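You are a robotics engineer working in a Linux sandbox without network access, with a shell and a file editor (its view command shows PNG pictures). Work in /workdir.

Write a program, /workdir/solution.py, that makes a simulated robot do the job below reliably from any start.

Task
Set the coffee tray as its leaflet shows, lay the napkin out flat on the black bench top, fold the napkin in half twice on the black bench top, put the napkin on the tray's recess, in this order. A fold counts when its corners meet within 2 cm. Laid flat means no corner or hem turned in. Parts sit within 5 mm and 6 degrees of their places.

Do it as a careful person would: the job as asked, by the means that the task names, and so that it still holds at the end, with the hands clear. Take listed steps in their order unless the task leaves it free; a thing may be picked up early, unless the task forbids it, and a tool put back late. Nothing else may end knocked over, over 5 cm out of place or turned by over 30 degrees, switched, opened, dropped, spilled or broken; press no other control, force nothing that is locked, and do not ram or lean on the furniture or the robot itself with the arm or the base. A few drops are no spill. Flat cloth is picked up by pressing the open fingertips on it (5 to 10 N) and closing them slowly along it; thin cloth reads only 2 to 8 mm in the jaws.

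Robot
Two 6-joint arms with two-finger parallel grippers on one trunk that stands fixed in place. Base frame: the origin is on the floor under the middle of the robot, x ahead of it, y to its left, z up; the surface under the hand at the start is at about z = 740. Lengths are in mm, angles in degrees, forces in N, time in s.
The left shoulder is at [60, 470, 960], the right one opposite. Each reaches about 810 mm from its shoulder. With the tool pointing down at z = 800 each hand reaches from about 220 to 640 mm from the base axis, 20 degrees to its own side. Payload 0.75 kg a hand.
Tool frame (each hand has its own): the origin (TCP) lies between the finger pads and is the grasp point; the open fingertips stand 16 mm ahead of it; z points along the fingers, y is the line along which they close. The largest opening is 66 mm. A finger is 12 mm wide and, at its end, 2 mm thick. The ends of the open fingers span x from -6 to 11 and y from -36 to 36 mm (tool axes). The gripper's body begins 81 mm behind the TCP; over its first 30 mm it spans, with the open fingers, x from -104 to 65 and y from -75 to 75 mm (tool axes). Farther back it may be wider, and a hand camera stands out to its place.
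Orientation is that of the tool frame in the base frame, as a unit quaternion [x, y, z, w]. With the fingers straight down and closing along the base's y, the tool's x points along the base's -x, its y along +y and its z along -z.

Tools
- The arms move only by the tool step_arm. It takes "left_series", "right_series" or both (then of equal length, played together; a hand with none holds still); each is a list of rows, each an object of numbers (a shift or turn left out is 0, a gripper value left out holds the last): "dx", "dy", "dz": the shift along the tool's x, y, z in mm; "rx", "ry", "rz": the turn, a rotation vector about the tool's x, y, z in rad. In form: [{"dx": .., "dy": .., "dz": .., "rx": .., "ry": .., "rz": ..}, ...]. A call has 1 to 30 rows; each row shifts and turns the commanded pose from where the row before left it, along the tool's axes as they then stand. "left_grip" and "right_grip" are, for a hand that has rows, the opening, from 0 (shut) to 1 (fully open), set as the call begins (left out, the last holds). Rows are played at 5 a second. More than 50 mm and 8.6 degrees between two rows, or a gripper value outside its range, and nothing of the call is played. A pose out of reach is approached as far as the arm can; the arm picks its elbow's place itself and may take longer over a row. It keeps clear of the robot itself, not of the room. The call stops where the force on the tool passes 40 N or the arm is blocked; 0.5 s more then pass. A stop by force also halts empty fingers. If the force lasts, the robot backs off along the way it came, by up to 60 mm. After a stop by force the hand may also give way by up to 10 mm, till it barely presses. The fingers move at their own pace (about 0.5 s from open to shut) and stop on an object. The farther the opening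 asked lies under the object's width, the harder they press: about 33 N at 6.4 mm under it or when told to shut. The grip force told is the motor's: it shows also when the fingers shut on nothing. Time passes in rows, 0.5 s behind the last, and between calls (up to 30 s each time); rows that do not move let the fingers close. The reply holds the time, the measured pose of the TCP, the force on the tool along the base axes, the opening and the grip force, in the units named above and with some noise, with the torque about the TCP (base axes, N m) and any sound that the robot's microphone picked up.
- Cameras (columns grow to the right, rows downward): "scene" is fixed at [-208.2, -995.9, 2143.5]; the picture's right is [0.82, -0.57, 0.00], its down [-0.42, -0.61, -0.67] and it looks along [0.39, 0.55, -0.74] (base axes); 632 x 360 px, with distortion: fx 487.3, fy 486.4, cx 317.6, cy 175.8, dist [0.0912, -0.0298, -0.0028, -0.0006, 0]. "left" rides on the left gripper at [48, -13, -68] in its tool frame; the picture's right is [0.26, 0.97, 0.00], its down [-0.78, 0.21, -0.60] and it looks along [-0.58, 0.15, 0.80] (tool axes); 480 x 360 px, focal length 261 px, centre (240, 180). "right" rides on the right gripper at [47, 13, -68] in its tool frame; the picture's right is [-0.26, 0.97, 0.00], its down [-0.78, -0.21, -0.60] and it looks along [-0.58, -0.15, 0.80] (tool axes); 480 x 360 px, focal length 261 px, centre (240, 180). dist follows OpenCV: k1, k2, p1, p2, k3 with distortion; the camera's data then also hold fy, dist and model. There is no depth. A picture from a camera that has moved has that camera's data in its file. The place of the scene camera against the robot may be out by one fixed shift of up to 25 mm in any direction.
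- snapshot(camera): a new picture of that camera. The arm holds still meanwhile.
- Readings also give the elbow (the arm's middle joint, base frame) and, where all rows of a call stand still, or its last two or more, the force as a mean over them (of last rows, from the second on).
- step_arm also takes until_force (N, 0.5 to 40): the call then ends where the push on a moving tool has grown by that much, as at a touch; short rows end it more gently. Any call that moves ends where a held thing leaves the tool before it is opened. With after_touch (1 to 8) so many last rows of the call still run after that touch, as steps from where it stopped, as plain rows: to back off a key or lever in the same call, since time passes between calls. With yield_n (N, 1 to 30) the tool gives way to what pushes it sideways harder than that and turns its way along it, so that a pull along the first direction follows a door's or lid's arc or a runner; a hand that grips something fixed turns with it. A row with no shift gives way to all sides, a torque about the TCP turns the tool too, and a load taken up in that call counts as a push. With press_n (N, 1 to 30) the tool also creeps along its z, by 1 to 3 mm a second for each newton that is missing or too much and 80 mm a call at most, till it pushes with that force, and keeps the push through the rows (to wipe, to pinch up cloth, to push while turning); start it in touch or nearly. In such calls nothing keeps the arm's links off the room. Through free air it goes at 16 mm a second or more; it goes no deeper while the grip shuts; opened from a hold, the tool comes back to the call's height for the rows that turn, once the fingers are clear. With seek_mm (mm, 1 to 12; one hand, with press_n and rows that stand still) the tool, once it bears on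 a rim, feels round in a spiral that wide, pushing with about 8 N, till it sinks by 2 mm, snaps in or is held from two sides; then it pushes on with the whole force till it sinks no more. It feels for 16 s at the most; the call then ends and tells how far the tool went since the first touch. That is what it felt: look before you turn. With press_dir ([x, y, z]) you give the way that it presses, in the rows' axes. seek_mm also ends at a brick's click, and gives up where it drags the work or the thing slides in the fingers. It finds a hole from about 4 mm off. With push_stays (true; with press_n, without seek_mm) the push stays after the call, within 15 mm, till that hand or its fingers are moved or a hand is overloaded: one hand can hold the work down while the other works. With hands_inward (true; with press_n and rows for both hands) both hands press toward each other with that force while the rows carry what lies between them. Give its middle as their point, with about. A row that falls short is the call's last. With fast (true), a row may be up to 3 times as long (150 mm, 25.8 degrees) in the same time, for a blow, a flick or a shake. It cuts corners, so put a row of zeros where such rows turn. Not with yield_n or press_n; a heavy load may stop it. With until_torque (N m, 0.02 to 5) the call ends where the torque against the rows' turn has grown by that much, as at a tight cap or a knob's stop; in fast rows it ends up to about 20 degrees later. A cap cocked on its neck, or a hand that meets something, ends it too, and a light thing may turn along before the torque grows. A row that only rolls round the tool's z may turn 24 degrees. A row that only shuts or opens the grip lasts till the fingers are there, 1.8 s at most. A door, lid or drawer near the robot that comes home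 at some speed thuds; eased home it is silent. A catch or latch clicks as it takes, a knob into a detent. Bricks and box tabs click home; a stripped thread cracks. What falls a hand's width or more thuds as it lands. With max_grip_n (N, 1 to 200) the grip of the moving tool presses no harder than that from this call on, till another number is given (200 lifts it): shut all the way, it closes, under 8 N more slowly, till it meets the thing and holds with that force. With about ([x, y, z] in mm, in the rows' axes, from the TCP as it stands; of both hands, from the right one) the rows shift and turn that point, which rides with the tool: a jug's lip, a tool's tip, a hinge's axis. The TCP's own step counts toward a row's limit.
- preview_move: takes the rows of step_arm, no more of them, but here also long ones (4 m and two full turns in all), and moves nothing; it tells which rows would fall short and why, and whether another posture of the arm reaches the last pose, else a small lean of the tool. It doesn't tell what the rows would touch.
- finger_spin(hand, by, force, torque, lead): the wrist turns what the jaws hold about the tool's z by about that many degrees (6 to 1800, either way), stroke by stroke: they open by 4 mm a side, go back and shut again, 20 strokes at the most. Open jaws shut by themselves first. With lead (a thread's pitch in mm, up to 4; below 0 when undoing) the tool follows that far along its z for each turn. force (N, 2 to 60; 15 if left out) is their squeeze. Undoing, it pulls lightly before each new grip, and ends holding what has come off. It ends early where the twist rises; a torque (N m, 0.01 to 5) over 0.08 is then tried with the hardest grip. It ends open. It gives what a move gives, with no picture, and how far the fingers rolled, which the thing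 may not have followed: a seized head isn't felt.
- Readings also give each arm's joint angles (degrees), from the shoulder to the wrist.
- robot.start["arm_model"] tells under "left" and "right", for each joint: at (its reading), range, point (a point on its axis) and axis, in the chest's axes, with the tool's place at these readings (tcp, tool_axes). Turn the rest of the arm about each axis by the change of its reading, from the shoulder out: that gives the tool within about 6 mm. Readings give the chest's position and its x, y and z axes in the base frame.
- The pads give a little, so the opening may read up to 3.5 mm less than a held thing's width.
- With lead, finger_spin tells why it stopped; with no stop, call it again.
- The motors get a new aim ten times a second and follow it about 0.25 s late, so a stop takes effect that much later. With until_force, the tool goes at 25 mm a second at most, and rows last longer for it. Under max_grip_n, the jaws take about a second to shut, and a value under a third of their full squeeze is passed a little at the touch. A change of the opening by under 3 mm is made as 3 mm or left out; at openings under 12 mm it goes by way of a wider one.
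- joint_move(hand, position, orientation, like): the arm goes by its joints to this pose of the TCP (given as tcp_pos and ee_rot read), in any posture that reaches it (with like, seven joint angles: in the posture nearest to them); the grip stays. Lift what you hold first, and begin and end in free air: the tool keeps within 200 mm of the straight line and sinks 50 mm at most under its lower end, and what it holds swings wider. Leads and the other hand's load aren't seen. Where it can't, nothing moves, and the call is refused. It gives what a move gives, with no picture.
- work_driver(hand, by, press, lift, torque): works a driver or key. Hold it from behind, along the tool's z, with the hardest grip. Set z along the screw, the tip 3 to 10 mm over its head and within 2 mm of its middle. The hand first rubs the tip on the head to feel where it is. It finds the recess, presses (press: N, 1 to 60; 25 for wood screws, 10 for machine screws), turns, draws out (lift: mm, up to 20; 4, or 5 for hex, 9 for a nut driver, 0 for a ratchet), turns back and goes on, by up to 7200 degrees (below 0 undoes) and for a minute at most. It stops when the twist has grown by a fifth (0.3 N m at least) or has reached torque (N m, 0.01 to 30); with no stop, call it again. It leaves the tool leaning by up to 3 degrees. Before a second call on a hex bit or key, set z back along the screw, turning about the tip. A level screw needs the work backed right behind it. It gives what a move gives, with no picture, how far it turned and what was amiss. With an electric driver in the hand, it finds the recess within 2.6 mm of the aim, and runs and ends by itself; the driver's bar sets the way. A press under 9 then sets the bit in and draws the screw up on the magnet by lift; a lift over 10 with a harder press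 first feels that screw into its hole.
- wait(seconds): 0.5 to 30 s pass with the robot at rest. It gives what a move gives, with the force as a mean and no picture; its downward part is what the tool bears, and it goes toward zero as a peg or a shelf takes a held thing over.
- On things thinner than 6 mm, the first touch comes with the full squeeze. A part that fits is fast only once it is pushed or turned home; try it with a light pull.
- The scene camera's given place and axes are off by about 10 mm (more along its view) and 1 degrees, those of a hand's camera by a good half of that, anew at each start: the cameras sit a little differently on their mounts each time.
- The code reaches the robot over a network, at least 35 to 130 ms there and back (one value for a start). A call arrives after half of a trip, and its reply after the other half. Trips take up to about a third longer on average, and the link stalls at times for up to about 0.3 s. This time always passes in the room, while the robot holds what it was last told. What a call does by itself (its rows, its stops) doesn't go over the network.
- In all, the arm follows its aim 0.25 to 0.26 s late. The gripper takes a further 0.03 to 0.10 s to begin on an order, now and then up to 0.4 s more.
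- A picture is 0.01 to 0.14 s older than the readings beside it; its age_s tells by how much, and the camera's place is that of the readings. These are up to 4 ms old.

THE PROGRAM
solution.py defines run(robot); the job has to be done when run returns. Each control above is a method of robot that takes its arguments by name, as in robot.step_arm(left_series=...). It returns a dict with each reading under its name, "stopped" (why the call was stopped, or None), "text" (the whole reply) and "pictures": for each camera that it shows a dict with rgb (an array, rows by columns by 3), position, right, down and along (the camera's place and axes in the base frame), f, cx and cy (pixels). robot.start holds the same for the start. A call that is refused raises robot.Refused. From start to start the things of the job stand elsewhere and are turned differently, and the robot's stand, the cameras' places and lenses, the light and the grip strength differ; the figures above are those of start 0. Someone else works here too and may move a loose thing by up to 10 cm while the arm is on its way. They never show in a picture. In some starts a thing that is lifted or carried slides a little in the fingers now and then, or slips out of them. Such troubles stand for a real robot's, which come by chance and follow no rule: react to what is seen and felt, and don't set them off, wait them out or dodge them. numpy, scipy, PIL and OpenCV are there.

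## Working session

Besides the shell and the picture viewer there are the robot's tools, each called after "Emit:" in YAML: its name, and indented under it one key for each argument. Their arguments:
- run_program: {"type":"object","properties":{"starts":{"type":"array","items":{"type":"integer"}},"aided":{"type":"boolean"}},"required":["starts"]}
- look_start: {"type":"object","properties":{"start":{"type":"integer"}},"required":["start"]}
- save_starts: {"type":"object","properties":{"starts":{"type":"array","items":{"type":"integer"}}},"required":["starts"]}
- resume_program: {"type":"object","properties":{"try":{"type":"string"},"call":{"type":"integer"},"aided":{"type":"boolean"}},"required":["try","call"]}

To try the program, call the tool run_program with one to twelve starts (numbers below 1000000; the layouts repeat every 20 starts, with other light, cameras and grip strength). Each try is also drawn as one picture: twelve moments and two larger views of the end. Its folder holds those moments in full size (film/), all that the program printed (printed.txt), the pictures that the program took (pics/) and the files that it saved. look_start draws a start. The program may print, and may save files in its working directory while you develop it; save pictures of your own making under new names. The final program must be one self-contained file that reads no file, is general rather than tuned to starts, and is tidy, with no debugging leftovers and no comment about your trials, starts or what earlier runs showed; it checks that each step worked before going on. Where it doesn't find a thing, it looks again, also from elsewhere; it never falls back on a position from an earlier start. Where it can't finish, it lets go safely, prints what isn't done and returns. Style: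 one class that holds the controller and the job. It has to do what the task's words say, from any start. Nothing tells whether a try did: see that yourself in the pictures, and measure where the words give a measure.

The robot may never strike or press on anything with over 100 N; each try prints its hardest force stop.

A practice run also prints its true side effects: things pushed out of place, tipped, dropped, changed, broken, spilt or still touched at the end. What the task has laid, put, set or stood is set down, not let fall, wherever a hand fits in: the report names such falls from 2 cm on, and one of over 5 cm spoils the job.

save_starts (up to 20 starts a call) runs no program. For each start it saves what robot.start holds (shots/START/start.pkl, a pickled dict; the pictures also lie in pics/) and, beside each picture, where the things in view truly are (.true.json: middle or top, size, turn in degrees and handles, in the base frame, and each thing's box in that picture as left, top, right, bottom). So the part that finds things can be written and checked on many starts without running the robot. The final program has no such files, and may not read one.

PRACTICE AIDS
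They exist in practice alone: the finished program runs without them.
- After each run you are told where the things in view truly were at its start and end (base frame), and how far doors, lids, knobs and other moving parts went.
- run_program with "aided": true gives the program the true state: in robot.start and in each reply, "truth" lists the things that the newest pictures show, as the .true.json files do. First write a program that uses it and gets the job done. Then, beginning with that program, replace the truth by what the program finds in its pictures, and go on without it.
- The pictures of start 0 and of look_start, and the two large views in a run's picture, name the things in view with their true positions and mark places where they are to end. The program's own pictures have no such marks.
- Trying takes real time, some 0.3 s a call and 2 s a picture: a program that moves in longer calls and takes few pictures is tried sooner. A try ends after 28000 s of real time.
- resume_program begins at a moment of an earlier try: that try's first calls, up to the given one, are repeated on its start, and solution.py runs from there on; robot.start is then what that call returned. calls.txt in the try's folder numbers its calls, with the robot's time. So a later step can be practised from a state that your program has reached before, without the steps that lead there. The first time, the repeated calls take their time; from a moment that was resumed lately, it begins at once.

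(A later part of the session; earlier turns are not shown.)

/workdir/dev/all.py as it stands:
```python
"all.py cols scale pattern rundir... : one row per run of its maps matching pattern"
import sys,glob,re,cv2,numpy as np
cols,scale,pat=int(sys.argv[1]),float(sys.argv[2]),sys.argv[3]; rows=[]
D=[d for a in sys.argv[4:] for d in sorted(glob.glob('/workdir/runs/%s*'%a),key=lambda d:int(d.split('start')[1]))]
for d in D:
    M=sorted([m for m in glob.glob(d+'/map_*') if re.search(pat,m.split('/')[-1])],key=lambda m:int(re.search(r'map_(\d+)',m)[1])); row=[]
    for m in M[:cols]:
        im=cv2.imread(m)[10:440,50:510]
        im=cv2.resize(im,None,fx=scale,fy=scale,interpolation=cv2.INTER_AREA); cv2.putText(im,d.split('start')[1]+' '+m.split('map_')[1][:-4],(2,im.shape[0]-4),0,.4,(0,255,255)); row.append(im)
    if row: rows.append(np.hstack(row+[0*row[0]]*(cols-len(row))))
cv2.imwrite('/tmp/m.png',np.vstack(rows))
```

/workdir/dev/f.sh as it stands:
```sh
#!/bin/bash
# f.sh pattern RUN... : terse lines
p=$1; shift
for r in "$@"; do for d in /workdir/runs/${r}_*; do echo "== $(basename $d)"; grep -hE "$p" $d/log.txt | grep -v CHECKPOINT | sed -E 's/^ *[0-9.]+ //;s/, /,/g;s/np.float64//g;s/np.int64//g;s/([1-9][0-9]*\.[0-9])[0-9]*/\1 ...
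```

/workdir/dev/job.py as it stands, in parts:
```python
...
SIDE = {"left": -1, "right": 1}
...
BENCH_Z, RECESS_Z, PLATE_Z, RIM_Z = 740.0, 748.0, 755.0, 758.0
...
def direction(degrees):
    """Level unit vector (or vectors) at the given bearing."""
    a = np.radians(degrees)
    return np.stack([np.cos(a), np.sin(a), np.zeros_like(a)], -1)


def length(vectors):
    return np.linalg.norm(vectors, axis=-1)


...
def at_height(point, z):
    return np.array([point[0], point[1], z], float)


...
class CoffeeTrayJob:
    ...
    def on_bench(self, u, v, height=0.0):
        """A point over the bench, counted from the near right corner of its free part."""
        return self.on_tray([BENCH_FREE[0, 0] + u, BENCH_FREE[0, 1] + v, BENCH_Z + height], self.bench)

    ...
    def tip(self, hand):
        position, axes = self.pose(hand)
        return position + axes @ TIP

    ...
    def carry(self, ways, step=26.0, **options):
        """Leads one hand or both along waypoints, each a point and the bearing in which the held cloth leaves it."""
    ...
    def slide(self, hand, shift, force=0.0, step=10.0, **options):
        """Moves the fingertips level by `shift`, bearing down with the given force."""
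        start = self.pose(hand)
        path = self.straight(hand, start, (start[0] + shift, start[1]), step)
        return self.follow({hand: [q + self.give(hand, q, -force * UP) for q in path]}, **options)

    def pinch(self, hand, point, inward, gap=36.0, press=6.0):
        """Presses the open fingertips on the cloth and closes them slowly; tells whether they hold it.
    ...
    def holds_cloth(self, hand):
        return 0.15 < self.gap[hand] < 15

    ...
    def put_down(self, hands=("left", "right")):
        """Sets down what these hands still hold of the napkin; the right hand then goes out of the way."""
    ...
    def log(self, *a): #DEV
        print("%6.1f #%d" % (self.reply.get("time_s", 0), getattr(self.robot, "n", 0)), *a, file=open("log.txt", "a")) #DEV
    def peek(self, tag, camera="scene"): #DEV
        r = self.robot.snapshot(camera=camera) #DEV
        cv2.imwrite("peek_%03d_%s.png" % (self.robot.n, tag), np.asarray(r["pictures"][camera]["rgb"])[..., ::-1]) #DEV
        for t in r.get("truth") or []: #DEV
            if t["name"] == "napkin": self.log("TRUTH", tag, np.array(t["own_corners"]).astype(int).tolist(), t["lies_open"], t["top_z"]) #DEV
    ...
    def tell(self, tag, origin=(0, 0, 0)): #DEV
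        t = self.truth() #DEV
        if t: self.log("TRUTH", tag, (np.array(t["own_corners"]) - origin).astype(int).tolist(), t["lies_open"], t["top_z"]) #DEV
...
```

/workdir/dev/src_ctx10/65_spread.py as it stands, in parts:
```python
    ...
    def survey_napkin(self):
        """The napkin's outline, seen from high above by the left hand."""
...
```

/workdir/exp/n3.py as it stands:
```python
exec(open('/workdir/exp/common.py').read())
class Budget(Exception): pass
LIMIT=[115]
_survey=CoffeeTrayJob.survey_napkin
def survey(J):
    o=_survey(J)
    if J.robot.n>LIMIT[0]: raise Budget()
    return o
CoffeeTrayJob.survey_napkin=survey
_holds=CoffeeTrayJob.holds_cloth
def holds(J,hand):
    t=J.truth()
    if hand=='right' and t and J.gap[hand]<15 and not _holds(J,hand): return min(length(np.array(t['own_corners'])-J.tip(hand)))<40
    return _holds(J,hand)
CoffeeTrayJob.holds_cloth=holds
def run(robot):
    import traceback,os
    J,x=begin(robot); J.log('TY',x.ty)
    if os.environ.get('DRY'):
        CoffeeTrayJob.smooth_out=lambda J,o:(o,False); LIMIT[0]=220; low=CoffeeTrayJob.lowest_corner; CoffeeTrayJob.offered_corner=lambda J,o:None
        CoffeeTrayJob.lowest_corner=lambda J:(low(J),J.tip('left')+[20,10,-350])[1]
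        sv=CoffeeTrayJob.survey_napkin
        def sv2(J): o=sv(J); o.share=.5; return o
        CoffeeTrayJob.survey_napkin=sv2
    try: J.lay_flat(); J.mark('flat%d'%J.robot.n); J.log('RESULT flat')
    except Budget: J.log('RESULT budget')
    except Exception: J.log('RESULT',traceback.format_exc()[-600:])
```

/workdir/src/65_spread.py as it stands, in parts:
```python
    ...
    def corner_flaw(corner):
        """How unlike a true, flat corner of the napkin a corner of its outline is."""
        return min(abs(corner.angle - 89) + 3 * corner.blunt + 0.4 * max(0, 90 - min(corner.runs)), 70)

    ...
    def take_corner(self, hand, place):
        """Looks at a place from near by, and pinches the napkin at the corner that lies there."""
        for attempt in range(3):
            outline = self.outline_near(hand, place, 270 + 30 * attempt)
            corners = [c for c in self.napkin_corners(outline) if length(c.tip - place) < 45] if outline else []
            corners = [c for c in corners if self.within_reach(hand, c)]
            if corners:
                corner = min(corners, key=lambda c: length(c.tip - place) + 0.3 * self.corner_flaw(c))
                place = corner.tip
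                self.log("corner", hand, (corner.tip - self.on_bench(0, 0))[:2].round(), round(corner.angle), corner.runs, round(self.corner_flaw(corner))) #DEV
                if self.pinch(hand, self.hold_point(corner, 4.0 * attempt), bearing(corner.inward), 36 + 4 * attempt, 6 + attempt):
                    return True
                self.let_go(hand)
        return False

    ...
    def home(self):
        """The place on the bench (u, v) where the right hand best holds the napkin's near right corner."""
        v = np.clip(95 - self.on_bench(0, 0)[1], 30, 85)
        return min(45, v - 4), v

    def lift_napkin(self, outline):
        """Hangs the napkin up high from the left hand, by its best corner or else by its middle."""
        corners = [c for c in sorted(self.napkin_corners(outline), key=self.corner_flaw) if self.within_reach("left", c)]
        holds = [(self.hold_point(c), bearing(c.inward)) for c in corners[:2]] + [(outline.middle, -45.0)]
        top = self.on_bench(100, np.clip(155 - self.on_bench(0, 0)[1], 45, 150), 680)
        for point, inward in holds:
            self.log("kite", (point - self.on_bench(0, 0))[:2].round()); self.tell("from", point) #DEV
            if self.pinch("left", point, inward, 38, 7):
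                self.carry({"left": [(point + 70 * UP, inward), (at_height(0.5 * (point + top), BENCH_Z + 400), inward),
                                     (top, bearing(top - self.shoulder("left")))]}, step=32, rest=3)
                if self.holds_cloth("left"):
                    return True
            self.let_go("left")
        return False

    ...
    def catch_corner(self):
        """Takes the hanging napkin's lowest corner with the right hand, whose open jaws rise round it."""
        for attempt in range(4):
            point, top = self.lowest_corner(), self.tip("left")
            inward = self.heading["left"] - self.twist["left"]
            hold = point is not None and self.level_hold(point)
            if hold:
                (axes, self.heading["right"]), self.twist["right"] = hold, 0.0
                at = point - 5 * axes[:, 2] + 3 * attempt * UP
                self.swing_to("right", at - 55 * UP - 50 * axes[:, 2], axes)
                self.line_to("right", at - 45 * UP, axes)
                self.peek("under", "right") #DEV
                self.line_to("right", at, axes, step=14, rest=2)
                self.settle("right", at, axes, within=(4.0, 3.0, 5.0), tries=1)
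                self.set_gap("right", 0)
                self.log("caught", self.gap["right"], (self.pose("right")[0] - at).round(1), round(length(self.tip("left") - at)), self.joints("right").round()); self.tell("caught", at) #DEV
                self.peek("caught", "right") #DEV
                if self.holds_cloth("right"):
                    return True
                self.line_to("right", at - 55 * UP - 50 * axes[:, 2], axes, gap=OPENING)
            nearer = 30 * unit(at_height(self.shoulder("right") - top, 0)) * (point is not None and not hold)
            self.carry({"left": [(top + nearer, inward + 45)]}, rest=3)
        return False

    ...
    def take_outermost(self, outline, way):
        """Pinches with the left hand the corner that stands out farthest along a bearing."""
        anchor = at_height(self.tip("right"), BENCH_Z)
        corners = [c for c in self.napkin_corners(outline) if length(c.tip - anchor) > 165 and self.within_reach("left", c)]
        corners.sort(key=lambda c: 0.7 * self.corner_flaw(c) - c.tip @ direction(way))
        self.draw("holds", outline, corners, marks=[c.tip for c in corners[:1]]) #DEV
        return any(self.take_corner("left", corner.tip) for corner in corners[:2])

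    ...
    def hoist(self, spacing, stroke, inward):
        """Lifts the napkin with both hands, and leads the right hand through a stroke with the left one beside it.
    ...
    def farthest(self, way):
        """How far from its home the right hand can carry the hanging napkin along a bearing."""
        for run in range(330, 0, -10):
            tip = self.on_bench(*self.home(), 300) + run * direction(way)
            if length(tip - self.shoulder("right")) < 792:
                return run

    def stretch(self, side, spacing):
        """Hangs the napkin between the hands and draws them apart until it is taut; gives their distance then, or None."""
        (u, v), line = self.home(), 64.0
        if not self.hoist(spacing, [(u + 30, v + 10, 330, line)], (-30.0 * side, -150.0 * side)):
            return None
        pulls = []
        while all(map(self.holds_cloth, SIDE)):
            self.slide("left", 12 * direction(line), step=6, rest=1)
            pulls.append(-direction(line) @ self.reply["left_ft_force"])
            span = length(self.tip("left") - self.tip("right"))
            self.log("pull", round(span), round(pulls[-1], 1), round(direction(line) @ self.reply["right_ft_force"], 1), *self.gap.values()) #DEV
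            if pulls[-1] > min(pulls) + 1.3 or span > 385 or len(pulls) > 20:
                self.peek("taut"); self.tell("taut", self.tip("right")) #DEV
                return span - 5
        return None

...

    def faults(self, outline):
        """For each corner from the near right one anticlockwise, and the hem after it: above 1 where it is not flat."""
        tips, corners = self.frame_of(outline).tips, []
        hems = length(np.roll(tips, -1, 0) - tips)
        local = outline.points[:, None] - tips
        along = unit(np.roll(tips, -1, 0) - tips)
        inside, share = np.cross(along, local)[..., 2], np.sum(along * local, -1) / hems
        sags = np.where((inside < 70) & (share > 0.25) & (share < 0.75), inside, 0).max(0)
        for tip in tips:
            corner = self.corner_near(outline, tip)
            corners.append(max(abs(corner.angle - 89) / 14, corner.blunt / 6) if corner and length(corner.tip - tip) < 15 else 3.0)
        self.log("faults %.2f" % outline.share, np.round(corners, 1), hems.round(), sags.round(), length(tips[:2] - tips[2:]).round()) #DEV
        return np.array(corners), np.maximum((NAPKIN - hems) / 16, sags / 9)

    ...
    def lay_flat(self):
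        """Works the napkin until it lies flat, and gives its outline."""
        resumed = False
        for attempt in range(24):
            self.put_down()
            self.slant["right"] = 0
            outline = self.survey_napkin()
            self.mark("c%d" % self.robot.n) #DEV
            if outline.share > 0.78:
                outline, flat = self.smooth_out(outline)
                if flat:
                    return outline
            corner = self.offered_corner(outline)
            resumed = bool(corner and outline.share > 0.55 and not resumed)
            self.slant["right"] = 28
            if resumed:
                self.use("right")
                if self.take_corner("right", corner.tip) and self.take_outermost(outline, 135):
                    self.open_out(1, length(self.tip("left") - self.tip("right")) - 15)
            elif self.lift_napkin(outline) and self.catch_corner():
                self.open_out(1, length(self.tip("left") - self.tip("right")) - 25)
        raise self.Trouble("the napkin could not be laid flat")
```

```bash
cd /workdir && python3 - <<'E'
p='src/65_spread.py'; s=open(p).read()
a=s.index('    def stretch(self'); b=s.index('    def faults')
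s=s[:a]+'''    def stretch(self, side):
        """Hangs the napkin between the hands and draws them apart until it is taut; gives their distance then, or None."""
        (u, v), line = self.home(), 64.0
        spans, pulls = [length(self.tip("left") - self.tip("right")) - 22], []
        self.hoist(spans[0], [(u + 30, v + 10, 330, line)], (-30.0 * side, -150.0 * side))
        while all(map(self.holds_cloth, SIDE)):
            self.slide("left", 12 * direction(line), step=6, rest=1)
            pulls.append(-direction(line) @ self.reply["left_ft_force"])
            spans.append(length(self.tip("left") - self.tip("right")))
            self.log("pull", round(spans[-1]), round(pulls[-1], 1), round(direction(line) @ self.reply["right_ft_force"], 1), *self.gap.values()) #DEV
            if spans[-1] > 345 or len(pulls) > 1 and (spans[-1] - spans[-2] < 7 or pulls[-1] > np.median(pulls[:-1]) + 2):
                self.tell("taut", self.tip("right")) #DEV
                return spans[-1] - 4
        return None

    def lay_down(self, side, span):
        """Lays the napkin down toward the robot (side 1) or the tray (side -1); gives the bearing of the line between the hands.

        The right hand holds the near right corner, and the left one a place `span` from it.
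        """
        (u, v), splay = self.home(), np.interp(span, (280, 350), (45.0, 17.0))
        drop = np.interp(span, (120, 256, 340), (350, 295, 230))
        if side > 0:
            first, last = np.array([[u + min(self.farthest(0), drop + 15), v, 45 + splay], [u, v, 45 + splay]])
            low = max(drop - first[0] + u, 6.0)
            ending = [(0.1, 12), (0, 6)] if low < 40 else [(0, low), (0, 25)]
        else:
            line, far = np.interp(span, (310, 350), (25.0, 35.0)), min(v + self.farthest(90), 290)
            near = np.clip(far - drop - 15, -50, v)
            first, last = np.array([[u - 10, far, line + np.clip(0.3 * (drop + 15 - far + near), 0, 25)], [60, near, line]])
            ending = [(0.12, 55), (0, 50)]
        self.log("LAY", "toward" if side > 0 else "sideways", round(span), *self.gap.values()) #DEV
        stroke = [(0.8, drop + 30), (1, drop + 8), (1, drop), (1, drop - 5), (0.83, drop - 55), *ending]
        self.hoist(span, [np.insert(last + share * (first - last), 2, z) for share, z in stroke], (-side * splay, side * (splay - 180)))
        if ending[-1][1] > 15:
            onward = 20 * direction(last[2] + 90 * side)
            self.carry({"left": [(at_height(self.tip("left"), BENCH_Z + 8) + onward, self.heading["left"] - self.twist["left"])]})
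        self.tell("laid", self.on_bench(0, 0)) #DEV
        return last[2]

    def open_out(self, sides):
        """Hangs and lays the napkin to these sides in turn, while the right hand keeps its corner.

        The hem that has hung free lies clean, so the left hand's hold moves out to the neighbouring corners.
        """
        for count, side in enumerate(sides, 1):
            span = self.stretch(side)
            if span is None:
                return
            line = self.lay_down(side, span)
            self.put_down(["left"])
            if count == len(sides) or not self.holds_cloth("right"):
                return
            outline = self.survey_napkin()
            if side > 0 and outline.share > 0.76:
                return
            if not self.take_outermost(outline, line - side * np.interp(span, (280, 350), (125, 90))):
                return
            self.tell("hold", self.tip("left")) #DEV

'''+s[b:]
s=s.replace('''        corners.sort(key=lambda c: 0.7 * self.corner_flaw(c) - c.tip @ direction(way))
''','''        corners.sort(key=lambda c: 0.7 * self.corner_flaw(c) - c.tip @ direction(way) + max(length(c.tip - anchor) - 295, 0))
''')
s=s.replace('''        return any(self.take_corner("left", corner.tip) for corner in corners[:2])''','''        return bool(corners) and self.take_corner("left", corners[0].tip)''')
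s=s.replace('''self.open_out(1, length(self.tip("left") - self.tip("right")) - 15)''','self.open_out((1, -1, 1))')
s=s.replace('''self.open_out(1, length(self.tip("left") - self.tip("right")) - 25)''','self.open_out((-1, 1, -1, 1))')
s=s.replace("36 + 4 * attempt, 6 + attempt)","36 + 4 * attempt, 8 + attempt)")
s=s.replace('''self.pinch("left", point, inward, 38, 7)''','''self.pinch("left", point, inward, 38, 8)''')
s=s.replace('''                self.peek("under", "right") #DEV\n''','').replace('''                self.peek("caught", "right") #DEV\n''','')
open(p,'w').write(s)
E
sed -i 's/^LIMIT=\[115\]/LIMIT=[125]/' exp/n3.py; dev/go.sh exp/n3.py 6; grep -E "LAY|NO ARCH|RESULT" /tmp/dry/log.txt | cut -c1-200 | head
```

```text
dry ok: calls 252 rows 2059 cpu 4
 325.6 #26 LAY sideways 350 2 2
 325.6 #58 LAY toward 347 2 2
 325.6 #84 LAY sideways 347 2 2
 325.6 #114 LAY toward 342 2 2
 325.6 #150 LAY sideways 342 2 2
 325.6 #181 LAY toward 345 2 2
 325.6 #205 LAY sideways 343 2 2
 325.6 #237 LAY toward 355 2 2
 325.6 #252 RESULT budget
```

Emit:
run_program:
  starts: [0,1,2,3,4,5,7,13]
  aided: true

```text
start 0: the program ran to its end; ended at 221 s after 115 calls; force stops 0; side effects: none; picture: runs/092_start0/film.png
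truly, at the start (base frame, mm): small water glass middle [610.0, -238.0, 776.0], turned -57.0 degrees; brass candle dish middle [503.0, -238.0, 746.0], turned -80.0 degrees; mini pumpkin middle [724.0, -266.0, 763.0], turned -94.0 degrees; red sugar pot middle [415.0, -242.0, 759.0], turned -90.0 degrees; little cream jug middle [333.0, -235.0, 766.0], turned -163.0 degrees; little saucer middle [381.0, -321.0, 748.0], turned -96.0 degrees; green coffee cup middle [298.0, -318.0, 765.0], turned -84.0 degrees; wooden sugar lid middle [482.0, -319.0, 753.0], turned -84.0 degrees; night light candle middle [590.0, -313.0, 751.0], turned -112.0 degrees; napkin middle [500.0, 206.0, 757.0], its own corners [[496.0, 313.0, 742.0], [491.0, 222.0, 740.0], [450.0, 119.0, 741.0], [461.0, 116.0, 743.0]], 21% lying open; black bench top top [545.0, 33.0, 740.0], turned 90.0 degrees; tray's recess top [391.0, -72.0, 748.0], turned -90.0 degrees; oak coffee tray middle [460.0, -72.0, 749.0], turned -90.0 degrees; raffia spool middle [395.0, -435.0, 754.0], turned -90.0 degrees; pin frog middle [315.0, -435.0, 750.0], turned -90.0 degrees; stem tape middle [475.0, -435.0, 749.0], turned -90.0 degrees
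truly, at the end (base frame, mm): small water glass middle [610.0, -238.0, 776.0], turned -57.0 degrees; brass candle dish middle [503.0, -238.0, 746.0], turned -80.0 degrees; mini pumpkin middle [724.0, -266.0, 763.0], turned -94.0 degrees; red sugar pot middle [415.0, -242.0, 759.0], turned -90.0 degrees; little cream jug middle [333.0, -235.0, 766.0], turned -163.0 degrees; little saucer middle [381.0, -321.0, 748.0], turned -96.0 degrees; green coffee cup middle [298.0, -318.0, 765.0], turned -84.0 degrees; wooden sugar lid middle [482.0, -319.0, 753.0], turned -84.0 degrees; night light candle middle [590.0, -313.0, 751.0], turned -112.0 degrees; napkin middle [440.0, 208.0, 741.0], its own corners [[303.0, 52.0, 741.0], [289.0, 337.0, 751.0], [570.0, 368.0, 742.0], [595.0, 75.0, 741.0]], 97% lying open; black bench top top [545.0, 33.0, 740.0], turned 90.0 degrees; tray's recess top [391.0, -72.0, 748.0], turned -90.0 degrees; pin frog middle [315.0, -435.0, 750.0], turned -90.0 degrees; raffia spool middle [395.0, -435.0, 754.0], turned -90.0 degrees; brown box right front ear middle [317.0, -592.0, 741.0], turned to -0.0 degrees (shut 90.0, open 0.0); brown box inner wall middle [430.0, -532.0, 741.0], turned to -0.0 degrees (shut 90.0, open 0.0)
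truly, parts that move: brown box right front ear turns from 90 (shut) to 0 (open) degrees: -0 at the start, -0 to -0 on the way, -0 at the end; brown box inner wall turns from 90 (shut) to 0 (open) degrees: -0 at the start, -0 to -0 on the way, -0 at the end

start 1: the program ran to its end; ended at 313 s after 161 calls; force stops 0; side effects: ct napkin is still touched; picture: runs/092_start1/film.png
truly, at the start (base frame, mm): small water glass middle [688.0, -274.0, 776.0], turned 17.0 degrees; brass candle dish middle [511.0, -239.0, 746.0], turned -103.0 degrees; mini pumpkin middle [604.0, -284.0, 763.0], turned -176.0 degrees; red sugar pot middle [408.0, -233.0, 759.0], turned -177.0 degrees; little cream jug middle [331.0, -224.0, 766.0], turned -93.0 degrees; little saucer middle [389.0, -319.0, 748.0], turned 1.0 degrees; green coffee cup middle [307.0, -320.0, 765.0], turned -90.0 degrees; wooden sugar lid middle [465.0, -320.0, 753.0], turned -90.0 degrees; night light candle middle [530.0, -308.0, 751.0], turned -99.0 degrees; napkin middle [443.0, 202.0, 761.0], its own corners [[493.0, 308.0, 741.0], [439.0, 227.0, 741.0], [359.0, 118.0, 741.0], [485.0, 200.0, 760.0]], 23% lying open; black bench top top [545.0, 33.0, 740.0], turned 90.0 degrees; tray's recess top [391.0, -72.0, 748.0], turned -90.0 degrees; oak coffee tray middle [460.0, -72.0, 749.0], turned -90.0 degrees; raffia spool middle [395.0, -435.0, 754.0], turned -90.0 degrees; pin frog middle [315.0, -435.0, 750.0], turned -90.0 degrees; stem tape middle [475.0, -435.0, 749.0], turned -90.0 degrees
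truly, at the end (base frame, mm): red sugar pot middle [408.0, -233.0, 759.0], turned -177.0 degrees; little saucer middle [389.0, -319.0, 748.0], turned 1.0 degrees; wooden sugar lid middle [465.0, -320.0, 753.0], turned -90.0 degrees; night light candle middle [530.0, -308.0, 751.0], turned -99.0 degrees; napkin middle [432.0, 150.0, 754.0], its own corners [[368.0, 272.0, 741.0], [307.0, 23.0, 808.0], [368.0, 236.0, 762.0], [634.0, 204.0, 754.0]], 45% lying open; black bench top top [545.0, 33.0, 740.0], turned 90.0 degrees; tray's recess top [391.0, -72.0, 748.0], turned -90.0 degrees; oak coffee tray middle [460.0, -72.0, 749.0], turned -90.0 degrees
truly, parts that move: brown box right front ear turns from 90 (shut) to 0 (open) degrees: -0 at the start, -0 to -0 on the way, -0 at the end; brown box inner wall turns from 90 (shut) to 0 (open) degrees: -0 at the start, -0 to -0 on the way, -0 at the end; brown box right side turns from 90 (shut) to 0 (open) degrees: -0 at the start, -0 to -0 on the way, -0 at the end

start 2: the program ran to its end; ended at 252 s after 134 calls; force stops 0; side effects: none; picture: runs/092_start2/film.png
truly, at the start (base frame, mm): small water glass middle [723.0, -265.0, 776.0], turned 140.0 degrees; brass candle dish middle [681.0, -425.0, 746.0], turned 75.0 degrees; mini pumpkin middle [696.0, -350.0, 763.0], turned 99.0 degrees; red sugar pot middle [354.0, -461.0, 759.0], turned -77.0 degrees; little cream jug middle [536.0, -343.0, 766.0], turned 96.0 degrees; little saucer middle [430.0, -359.0, 748.0], turned 71.0 degrees; green coffee cup middle [300.0, -361.0, 765.0], turned -79.0 degrees; wooden sugar lid middle [494.0, -455.0, 753.0], turned -147.0 degrees; night light candle middle [602.0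, -407.0, 751.0], turned 108.0 degrees; napkin middle [416.0, 140.0, 760.0], its own corners [[466.0, 237.0, 741.0], [413.0, 145.0, 741.0], [336.0, 71.0, 741.0], [308.0, 143.0, 741.0]], 22% lying open; black bench top top [545.0, -67.0, 740.0], turned 90.0 degrees; tray's recess top [391.0, -172.0, 748.0], turned -90.0 degrees; oak coffee tray middle [460.0, -172.0, 749.0], turned -90.0 degrees; pin frog middle [315.0, -535.0, 750.0], turned -90.0 degrees; raffia spool middle [395.0, -535.0, 754.0], turned -90.0 degrees; stem tape middle [475.0, -535.0, 749.0], turned -90.0 degrees
truly, at the end (base frame, mm): small water glass middle [723.0, -265.0, 776.0], turned 140.0 degrees; brass candle dish middle [681.0, -425.0, 746.0], turned 75.0 degrees; mini pumpkin middle [696.0, -350.0, 763.0], turned 99.0 degrees; red sugar pot middle [354.0, -461.0, 759.0], turned -77.0 degrees; little cream jug middle [536.0, -343.0, 766.0], turned 96.0 degrees; little saucer middle [430.0, -359.0, 748.0], turned 71.0 degrees; green coffee cup middle [300.0, -361.0, 765.0], turned -79.0 degrees; wooden sugar lid middle [494.0, -455.0, 753.0], turned -147.0 degrees; night light candle middle [602.0, -407.0, 751.0], turned 108.0 degrees; napkin middle [417.0, 171.0, 744.0], its own corners [[302.0, 0.0, 763.0], [518.0, 139.0, 744.0], [437.0, 376.0, 742.0], [556.0, 121.0, 741.0]], 55% lying open; black bench top top [545.0, -67.0, 740.0], turned 90.0 degrees; tray's recess top [391.0, -172.0, 748.0], turned -90.0 degrees; pin frog middle [315.0, -535.0, 750.0], turned -90.0 degrees; raffia spool middle [395.0, -535.0, 754.0], turned -90.0 degrees; stem tape middle [475.0, -535.0, 749.0], turned -90.0 degrees; brown box inner wall middle [430.0, -632.0, 741.0], turned to -0.0 degrees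 (shut 90.0, open 0.0)
truly, parts that move: brown box inner wall turns from 90 (shut) to 0 (open) degrees: -0 at the start, -0 to -0 on the way, -0 at the end

start 3: the program ran to its end; ended at 190 s after 104 calls; force stops 0; side effects: none; picture: runs/092_start3/film.png
truly, at the start (base frame, mm): small water glass middle [720.0, -286.0, 776.0], turned -63.0 degrees; brass candle dish middle [595.0, -343.0, 746.0], turned 164.0 degrees; mini pumpkin middle [755.0, -382.0, 763.0], turned -146.0 degrees; red sugar pot middle [467.0, -345.0, 759.0], turned -162.0 degrees; little cream jug middle [367.0, -344.0, 766.0], turned -61.0 degrees; little saucer middle [387.0, -420.0, 748.0], turned -90.0 degrees; green coffee cup middle [287.0, -413.0, 765.0], turned -95.0 degrees; wooden sugar lid middle [465.0, -420.0, 753.0], turned -90.0 degrees; night light candle middle [578.0, -421.0, 751.0], turned 58.0 degrees; napkin middle [404.0, 101.0, 757.0], its own corners [[471.0, 205.0, 748.0], [407.0, 130.0, 741.0], [288.0, 36.0, 741.0], [438.0, 72.0, 760.0]], 24% lying open; black bench top top [545.0, -67.0, 740.0], turned 90.0 degrees; tray's recess top [391.0, -172.0, 748.0], turned -90.0 degrees; raffia spool middle [395.0, -535.0, 754.0], turned -90.0 degrees; pin frog middle [315.0, -535.0, 750.0], turned -90.0 degrees; stem tape middle [475.0, -535.0, 749.0], turned -90.0 degrees; oak coffee tray middle [460.0, -172.0, 749.0], turned -90.0 degrees
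truly, at the end (base frame, mm): small water glass middle [720.0, -286.0, 776.0], turned -63.0 degrees; mini pumpkin middle [755.0, -382.0, 763.0], turned -146.0 degrees; red sugar pot middle [467.0, -345.0, 759.0], turned -162.0 degrees; little cream jug middle [367.0, -344.0, 766.0], turned -61.0 degrees; little saucer middle [387.0, -420.0, 748.0], turned -90.0 degrees; green coffee cup middle [287.0, -413.0, 765.0], turned -95.0 degrees; wooden sugar lid middle [465.0, -420.0, 753.0], turned -90.0 degrees; night light candle middle [578.0, -421.0, 751.0], turned 58.0 degrees; napkin middle [458.0, 133.0, 742.0], its own corners [[591.0, 291.0, 741.0], [608.0, 6.0, 748.0], [321.0, -25.0, 741.0], [301.0, 259.0, 744.0]], 96% lying open; black bench top top [545.0, -67.0, 740.0], turned 90.0 degrees; tray's recess top [391.0, -172.0, 748.0], turned -90.0 degrees; pin frog middle [315.0, -535.0, 750.0], turned -90.0 degrees; raffia spool middle [395.0, -535.0, 754.0], turned -90.0 degrees; stem tape middle [475.0, -535.0, 749.0], turned -90.0 degrees; brown box inner wall middle [430.0, -632.0, 741.0], turned to -0.0 degrees (shut 90.0, open 0.0); brown box right front ear middle [317.0, -692.0, 741.0], turned to -0.0 degrees (shut 90.0, open 0.0)
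truly, parts that move: brown box inner wall turns from 90 (shut) to 0 (open) degrees: -0 at the start, -0 to -0 on the way, -0 at the end; brown box right front ear turns from 90 (shut) to 0 (open) degrees: -0 at the start, -0 to -0 on the way, -0 at the end

start 4: the program ran to its end; ended at 171 s after 93 calls; force stops 0; side effects: none; picture: runs/092_start4/film.png
truly, at the start (base frame, mm): small water glass middle [683.0, -231.0, 776.0], turned 0.0 degrees; brass candle dish middle [420.0, -241.0, 746.0], turned -72.0 degrees; mini pumpkin middle [682.0, -311.0, 763.0], turned -70.0 degrees; red sugar pot middle [596.0, -243.0, 759.0], turned 176.0 degrees; little cream jug middle [295.0, -237.0, 766.0], turned -77.0 degrees; little saucer middle [389.0, -357.0, 748.0], turned -179.0 degrees; green coffee cup middle [300.0, -314.0, 765.0], turned -94.0 degrees; wooden sugar lid middle [507.0, -251.0, 753.0], turned -83.0 degrees; night light candle middle [527.0, -328.0, 751.0], turned -95.0 degrees; napkin middle [486.0, 178.0, 761.0], its own corners [[517.0, 292.0, 745.0], [486.0, 199.0, 741.0], [412.0, 49.0, 741.0], [525.0, 215.0, 771.0]], 26% lying open; black bench top top [545.0, 33.0, 740.0], turned 90.0 degrees; tray's recess top [391.0, -72.0, 748.0], turned -90.0 degrees; oak coffee tray middle [460.0, -72.0, 749.0], turned -90.0 degrees; raffia spool middle [395.0, -435.0, 754.0], turned -90.0 degrees; pin frog middle [315.0, -435.0, 750.0], turned -90.0 degrees; stem tape middle [475.0, -435.0, 749.0], turned -90.0 degrees
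truly, at the end (base frame, mm): small water glass middle [683.0, -231.0, 776.0], turned 0.0 degrees; brass candle dish middle [420.0, -241.0, 746.0], turned -72.0 degrees; mini pumpkin middle [682.0, -311.0, 763.0], turned -70.0 degrees; red sugar pot middle [596.0, -243.0, 759.0], turned 176.0 degrees; little cream jug middle [295.0, -237.0, 766.0], turned -77.0 degrees; little saucer middle [389.0, -357.0, 748.0], turned -179.0 degrees; green coffee cup middle [300.0, -314.0, 765.0], turned -94.0 degrees; wooden sugar lid middle [507.0, -251.0, 753.0], turned -83.0 degrees; night light candle middle [527.0, -328.0, 751.0], turned -95.0 degrees; napkin middle [444.0, 193.0, 741.0], its own corners [[296.0, 46.0, 741.0], [590.0, 51.0, 742.0], [582.0, 342.0, 749.0], [298.0, 337.0, 744.0]], 98% lying open; black bench top top [545.0, 33.0, 740.0], turned 90.0 degrees; tray's recess top [391.0, -72.0, 748.0], turned -90.0 degrees; pin frog middle [315.0, -435.0, 750.0], turned -90.0 degrees; raffia spool middle [395.0, -435.0, 754.0], turned -90.0 degrees; brown box right front ear middle [317.0, -592.0, 741.0], turned to -0.0 degrees (shut 90.0, open 0.0); brown box inner wall middle [430.0, -532.0, 741.0], turned to -0.0 degrees (shut 90.0, open 0.0)
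truly, parts that move: brown box right front ear turns from 90 (shut) to 0 (open) degrees: -0 at the start, -0 to -0 on the way, -0 at the end; brown box inner wall turns from 90 (shut) to 0 (open) degrees: -0 at the start, -0 to -0 on the way, -0 at the end; brown box front wall turns from 90 (shut) to 0 (open) degrees: -0 at the start, -0 to -0 on the way, -0 at the end

start 5: the program ran to its end; ended at 286 s after 146 calls; force stops 0; side effects: ct napkin is still touched; picture: runs/092_start5/film.png
truly, at the start (base frame, mm): small water glass middle [592.0, -371.0, 776.0], turned -83.0 degrees; brass candle dish middle [503.0, -337.0, 746.0], turned -104.0 degrees; mini pumpkin middle [707.0, -294.0, 763.0], turned 153.0 degrees; red sugar pot middle [420.0, -341.0, 759.0], turned -178.0 degrees; little cream jug middle [336.0, -332.0, 766.0], turned -57.0 degrees; little saucer middle [422.0, -421.0, 748.0], turned -30.0 degrees; green coffee cup middle [322.0, -438.0, 765.0], turned -36.0 degrees; wooden sugar lid middle [747.0, -380.0, 753.0], turned -152.0 degrees; night light candle middle [532.0, -440.0, 751.0], turned 93.0 degrees; napkin middle [428.0, 58.0, 759.0], its own corners [[449.0, 180.0, 742.0], [434.0, 80.0, 741.0], [342.0, -50.0, 741.0], [469.0, 58.0, 751.0]], 22% lying open; black bench top top [545.0, -67.0, 740.0], turned 90.0 degrees; tray's recess top [391.0, -172.0, 748.0], turned -90.0 degrees; oak coffee tray middle [460.0, -172.0, 749.0], turned -90.0 degrees; raffia spool middle [395.0, -535.0, 754.0], turned -90.0 degrees; pin frog middle [315.0, -535.0, 750.0], turned -90.0 degrees; stem tape middle [475.0, -535.0, 749.0], turned -90.0 degrees
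truly, at the end (base frame, mm): small water glass middle [592.0, -371.0, 776.0], turned -83.0 degrees; brass candle dish middle [503.0, -337.0, 746.0], turned -104.0 degrees; red sugar pot middle [420.0, -341.0, 759.0], turned -178.0 degrees; little cream jug middle [336.0, -332.0, 766.0], turned -57.0 degrees; little saucer middle [422.0, -421.0, 748.0], turned -30.0 degrees; green coffee cup middle [322.0, -438.0, 765.0], turned -36.0 degrees; wooden sugar lid middle [747.0, -380.0, 753.0], turned -152.0 degrees; night light candle middle [532.0, -440.0, 751.0], turned 93.0 degrees; napkin middle [429.0, 151.0, 744.0], its own corners [[276.0, 283.0, 745.0], [559.0, 294.0, 751.0], [562.0, 14.0, 741.0], [308.0, 18.0, 741.0]], 82% lying open; oak coffee tray middle [460.0, -172.0, 749.0], turned -90.0 degrees; tray leaflet middle [741.0, 97.0, 873.0], turned -89.0 degrees
truly, parts that move: brown box inner wall turns from 90 (shut) to 0 (open) degrees: -0 at the start, -0 to -0 on the way, -0 at the end

start 7: the program ran to its end; ended at 183 s after 103 calls; force stops 0; side effects: none; picture: runs/092_start7/film.png
truly, at the start (base frame, mm): small water glass middle [581.0, -346.0, 776.0], turned -99.0 degrees; brass candle dish middle [508.0, -340.0, 746.0], turned -91.0 degrees; mini pumpkin middle [552.0, -435.0, 763.0], turned -37.0 degrees; red sugar pot middle [428.0, -341.0, 759.0], turned -105.0 degrees; little cream jug middle [346.0, -338.0, 766.0], turned 2.0 degrees; little saucer middle [395.0, -426.0, 748.0], turned -90.0 degrees; green coffee cup middle [302.0, -416.0, 765.0], turned -82.0 degrees; wooden sugar lid middle [465.0, -420.0, 753.0], turned -90.0 degrees; night light candle middle [730.0, -271.0, 751.0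], turned -150.0 degrees; napkin middle [502.0, 84.0, 755.0], its own corners [[531.0, 180.0, 741.0], [486.0, 103.0, 740.0], [418.0, 3.0, 741.0], [510.0, 64.0, 776.0]], 23% lying open; black bench top top [545.0, -67.0, 740.0], turned 90.0 degrees; tray's recess top [391.0, -172.0, 748.0], turned -90.0 degrees; stem tape middle [475.0, -535.0, 749.0], turned -90.0 degrees; raffia spool middle [395.0, -535.0, 754.0], turned -90.0 degrees; votive middle [555.0, -530.0, 753.0], turned -90.0 degrees; oak coffee tray middle [460.0, -172.0, 749.0], turned -90.0 degrees
truly, at the end (base frame, mm): small water glass middle [581.0, -346.0, 776.0], turned -99.0 degrees; brass candle dish middle [508.0, -340.0, 746.0], turned -91.0 degrees; mini pumpkin middle [552.0, -435.0, 763.0], turned -37.0 degrees; red sugar pot middle [428.0, -341.0, 759.0], turned -105.0 degrees; little cream jug middle [346.0, -338.0, 766.0], turned 2.0 degrees; little saucer middle [395.0, -426.0, 748.0], turned -90.0 degrees; green coffee cup middle [302.0, -416.0, 765.0], turned -82.0 degrees; wooden sugar lid middle [465.0, -420.0, 753.0], turned -90.0 degrees; night light candle middle [730.0, -271.0, 751.0], turned -150.0 degrees; napkin middle [442.0, 112.0, 741.0], its own corners [[312.0, -52.0, 744.0], [281.0, 237.0, 743.0], [568.0, 279.0, 743.0], [602.0, -12.0, 741.0]], 97% lying open; black bench top top [545.0, -67.0, 740.0], turned 90.0 degrees; tray's recess top [391.0, -172.0, 748.0], turned -90.0 degrees; pin frog middle [315.0, -535.0, 750.0], turned -90.0 degrees; raffia spool middle [395.0, -535.0, 754.0], turned -90.0 degrees; stem tape middle [475.0, -535.0, 749.0], turned -90.0 degrees; brown box inner wall middle [430.0, -632.0, 741.0], turned to -0.0 degrees (shut 90.0, open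 0.0)
truly, parts that move: brown box inner wall turns from 90 (shut) to 0 (open) degrees: -0 at the start, -0 to -0 on the way, -0 at the end

start 13: the program ran to its end; ended at 327 s after 157 calls; force stops 0; side effects: ct napkin is still touched; picture: runs/092_start13/film.png
truly, at the start (base frame, mm): small water glass middle [597.0, -153.0, 776.0], turned -92.0 degrees; brass candle dish middle [509.0, -164.0, 746.0], turned -83.0 degrees; mini pumpkin middle [604.0, -225.0, 763.0], turned -86.0 degrees; red sugar pot middle [414.0, -143.0, 759.0], turned -74.0 degrees; little cream jug middle [334.0, -129.0, 766.0], turned 69.0 degrees; little saucer middle [387.0, -220.0, 748.0], turned -90.0 degrees; green coffee cup middle [300.0, -226.0, 765.0], turned 106.0 degrees; wooden sugar lid middle [471.0, -234.0, 753.0], turned 0.0 degrees; night light candle middle [682.0, -209.0, 751.0], turned 21.0 degrees; napkin middle [478.0, 300.0, 755.0], its own corners [[500.0, 413.0, 741.0], [460.0, 335.0, 741.0], [339.0, 251.0, 741.0], [481.0, 225.0, 745.0]], 26% lying open; black bench top top [545.0, 133.0, 740.0], turned 90.0 degrees; tray's recess top [391.0, 28.0, 748.0], turned -90.0 degrees; oak coffee tray middle [460.0, 28.0, 749.0], turned -90.0 degrees; pin frog middle [315.0, -335.0, 750.0], turned -90.0 degrees; raffia spool middle [395.0, -335.0, 754.0], turned -90.0 degrees; stem tape middle [475.0, -335.0, 749.0], turned -90.0 degrees
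truly, at the end (base frame, mm): small water glass middle [597.0, -153.0, 776.0], turned -92.0 degrees; brass candle dish middle [509.0, -164.0, 746.0], turned -83.0 degrees; red sugar pot middle [414.0, -143.0, 759.0], turned -74.0 degrees; napkin middle [407.0, 141.0, 764.0], its own corners [[306.0, 74.0, 812.0], [510.0, 163.0, 746.0], [369.0, 18.0, 755.0], [533.0, 173.0, 743.0]], 18% lying open; black bench top top [545.0, 133.0, 740.0], turned 90.0 degrees; tray's recess top [390.0, 21.0, 748.0], turned -90.0 degrees; oak coffee tray middle [459.0, 21.0, 749.0], turned -90.0 degrees; raffia spool middle [395.0, -335.0, 754.0], turned -90.0 degrees
truly, parts that move: brown box right front ear turns from 90 (shut) to 0 (open) degrees: -0 at the start, -0 to -0 on the way, -0 at the end; brown box inner wall turns from 90 (shut) to 0 (open) degrees: -0 at the start, -0 to -0 on the way, -0 at the end; brown box front wall turns from 90 (shut) to 0 (open) degrees: -0 at the start, -0 to -0 on the way, -0 at the end; brown box left front ear turns from 90 (shut) to 0 (open) degrees: -0 at the start, -0 to -0 on the way, -0 at the end
```

```bash
cd /workdir; mkdir -p dev/src_ctx14a; cp src/* dev/src_ctx14a/; python3 dev/all.py 7 0.5 "survey" 092; W=150 dev/f.sh "#[0-9]+ (caught|LAY|ALOFT|STOPPED|RESULT|DRAG|NO ARCH|faults)|TRUTH (survey)|firm [a-z]+ 0" 092 | sed -E 's/ +/ /g; s/TRUTH survey ([0-9.]+) .*\]\] /S \1 /;s/(caught [0-9.]+) .*\] ([0-9]+) \[.*/\1 \2/' | cut -c1-110 | tr '\n' ';' | sed 's/==/\n==/g'
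```

```text
== 092_start0;#7 S 0.21 0.21 803;#25 caught 1.7 254;#33 LAY sideways 302 2 1.7;#44 S 0.30 0.37 809;#53 firm left 0 [ 2.4 -0.42 2.1] [-1.5,1.5,10.4] -97 -97 0;#65 firm left 0 [ 2.5 -0.31 2.3] [-1.4,1.9,10.3] -96 -96 0;#81 LAY toward 239 1.4 1.4;#94 S 0.88 0.91 768;#104 S 0.91 0.92 761;#104 faults 0.91 [1.1 0.3 0.3 0.9] [271. 290. 273. 283.] [0. 0. 0. 1.] [402. 387.];#104 DRAG 1 [3.4 3.4 2.3 4.1] [0 0 0 1];#115 S 0.97 0.97 751;#115 faults 0.97 [0.3 0.3 0.3 0.9] [291. 290. 283. 283.] [0. 0. 0. 0.] [411. 399.];#115 RESULT flat;
== 092_start1;#7 S 0.22 0.23 797;#25 caught 1.4 299;#33 LAY sideways 346 1.8 1.4;#44 S 0.35 0.36 816;#58 LAY toward 229 1.4 1.4;#69 S 0.73 0.75 773;#83 LAY sideways 237 1.8 1.4;#94 S 0.69 0.67 815;#107 LAY toward 346 2.4 1.4;#124 S 0.49 0.51 765;#143 caught 1.4 300;#150 LAY sideways 348 1.8 1.4;#161 S 0.46 0.45 828;#161 RESULT budget;
== 092_start13;#7 S 0.25 0.26 793;#24 caught 1.6 273;#32 LAY sideways 326 2 1.6;#43 S 0.41 0.4 818;#57 LAY toward 229 1.6 1.4;#68 S 0.41 0.43 780;#82 LAY sideways 343 2 1.3;#93 S 0.49 0.48 811;#105 LAY toward 230 2.9 1.4;#119 S 0.46 0.49 760;#141 caught 1.2 221;#145 LAY sideways 207 1.7 1.3;#157 S 0.11 0.18 824;#157 RESULT budget;
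== 092_start2;#7 S 0.22 0.22 808;#25 caught 1.5 255;#35 LAY sideways 318 1.9 1.5;#46 S 0.24 0.27 827;#55 firm left 0 [ 2.8 -0.72 3] [-2.5,3.3,11.8] -92 -92 0;#69 LAY toward 181 2 1.5;#79 S 0.63 0.67 784;#93 LAY sideways 252 1.7 1.5;#104 S 0.68 0.7 825;#117 LAY toward 342 2.2 1.5;#134 S 0.51 0.55 763;#134 RESULT budget;
== 092_start3;#7 S 0.23 0.24 799;#24 caught 1.9 276;#33 LAY sideways 340 2.2 1.6;#44 S 0.44 0.47 809;#59 LAY toward 241 1.6 1.6;#72 S 0.86 0.88 769;#76 NO ARCH right [6,0,0,0,0,0,6] 24;#81 S 0.89 0.89 756;#81 faults 0.89 [1.5 0.6 0.9 0.8] [288. 282. 277. 270.] [ 0. 0. 11. 8.] [407. 383.];#81 DRAG 3 [3.3 3.7 2.7 4.6] [0 0 1 0];#93 S 0.93 0.93 754;#93 faults 0.93 [1. 0.6 0.8 0.5] [288. 282. 292. 277.] [0. 0. 0. 8.] [411. 395.];#93 DRAG 1 [2.3 2.9 1.8 2.8] [0 0 1 1];#104 S 0.96 0.96 750;#104 faults 0.96 [0.6 0.5 0.8 0.6] [296. 285. 290. 282.] [0. 2. 0. 6.] [414. 402.];#104 RESULT flat;
== 092_start4;#7 S 0.24 0.26 796;#27 caught 0 337;#32 LAY sideways 348 1.8 0;#43 S 0.41 0.42 822;#58 LAY toward 240 2.1 0;#71 S 0.89 0.9 783;#81 S 0.92 0.94 762;#81 faults 0.92 [0.5 1.9 0.5 0.7] [275. 288. 281. 288.] [16. 0. 1. 1.] [411. 389.];#81 DRAG 1 [2.1 5. 1.7 3.4] [0 0 0 0];#93 S 0.97 0.98 757;#93 faults 0.97 [0.1 0.5 0.5 0.6] [296. 289. 282. 288.] [0. 0. 0. 0.] [411. 406.];#93 RESULT flat;
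== 092_start5;#7 S 0.22 0.22 807;#24 caught 1.3 222;#35 LAY sideways 316 2.2 1.3;#47 S 0.30 0.33 818;#56 firm left 0 [4.5 2.8 3.1] [1.8,1.1,10.7] -80 -80 0;#67 firm left 0.8 [5.2 0.53 3.2] [-0.5,1.6,15.2] -81 -81 0;#68 STOPPED stopped in row 5 (left hand): the held thing left the tool; the commanded pose is now the measured;#68 ALOFT ['right'];#83 S 0.33 0.34 778;#101 caught 1.5 293;#110 LAY sideways 348 0.8 1.5;#121 S 0.45 0.46 806;#135 LAY toward 237 2 1.5;#146 S 0.80 0.82 762;#146 RESULT budget;
== 092_start7;#7 S 0.22 0.23 789;#24 caught 1.4 313;#31 LAY sideways 349 1.9 1.4;#42 S 0.34 0.36 815;#57 LAY toward 233 1.9 1.4;#70 S 0.89 0.92 764;#74 NO ARCH right [20,11,5,6,10,14,17] 25;#79 S 0.94 0.94 758;#79 faults 0.94 [2.3 0.8 0.6 0.9] [282. 288. 281. 270.] [0. 0. 1. 0.] [399. 393.];#79 DRAG 0 [4.9 3.2 2.7 3.9] [0 0 1 0];#91 S 0.95 0.95 750;#91 faults 0.95 [0.6 0.9 0.6 1. ] [288. 283. 284. 290.] [0. 0. 2. 1.] [417. 393.];#91 DRAG 1 [1.2 3.3 1.5 3.2] [0 0 1 1];#103 S 0.97 0.97 749;#103 faults 0.97 [0.6 0.8 0.6 0.8] [289. 290. 288. 290.] [0. 0. 0. 1.] [417. 401.];#103 RESULT flat;
```

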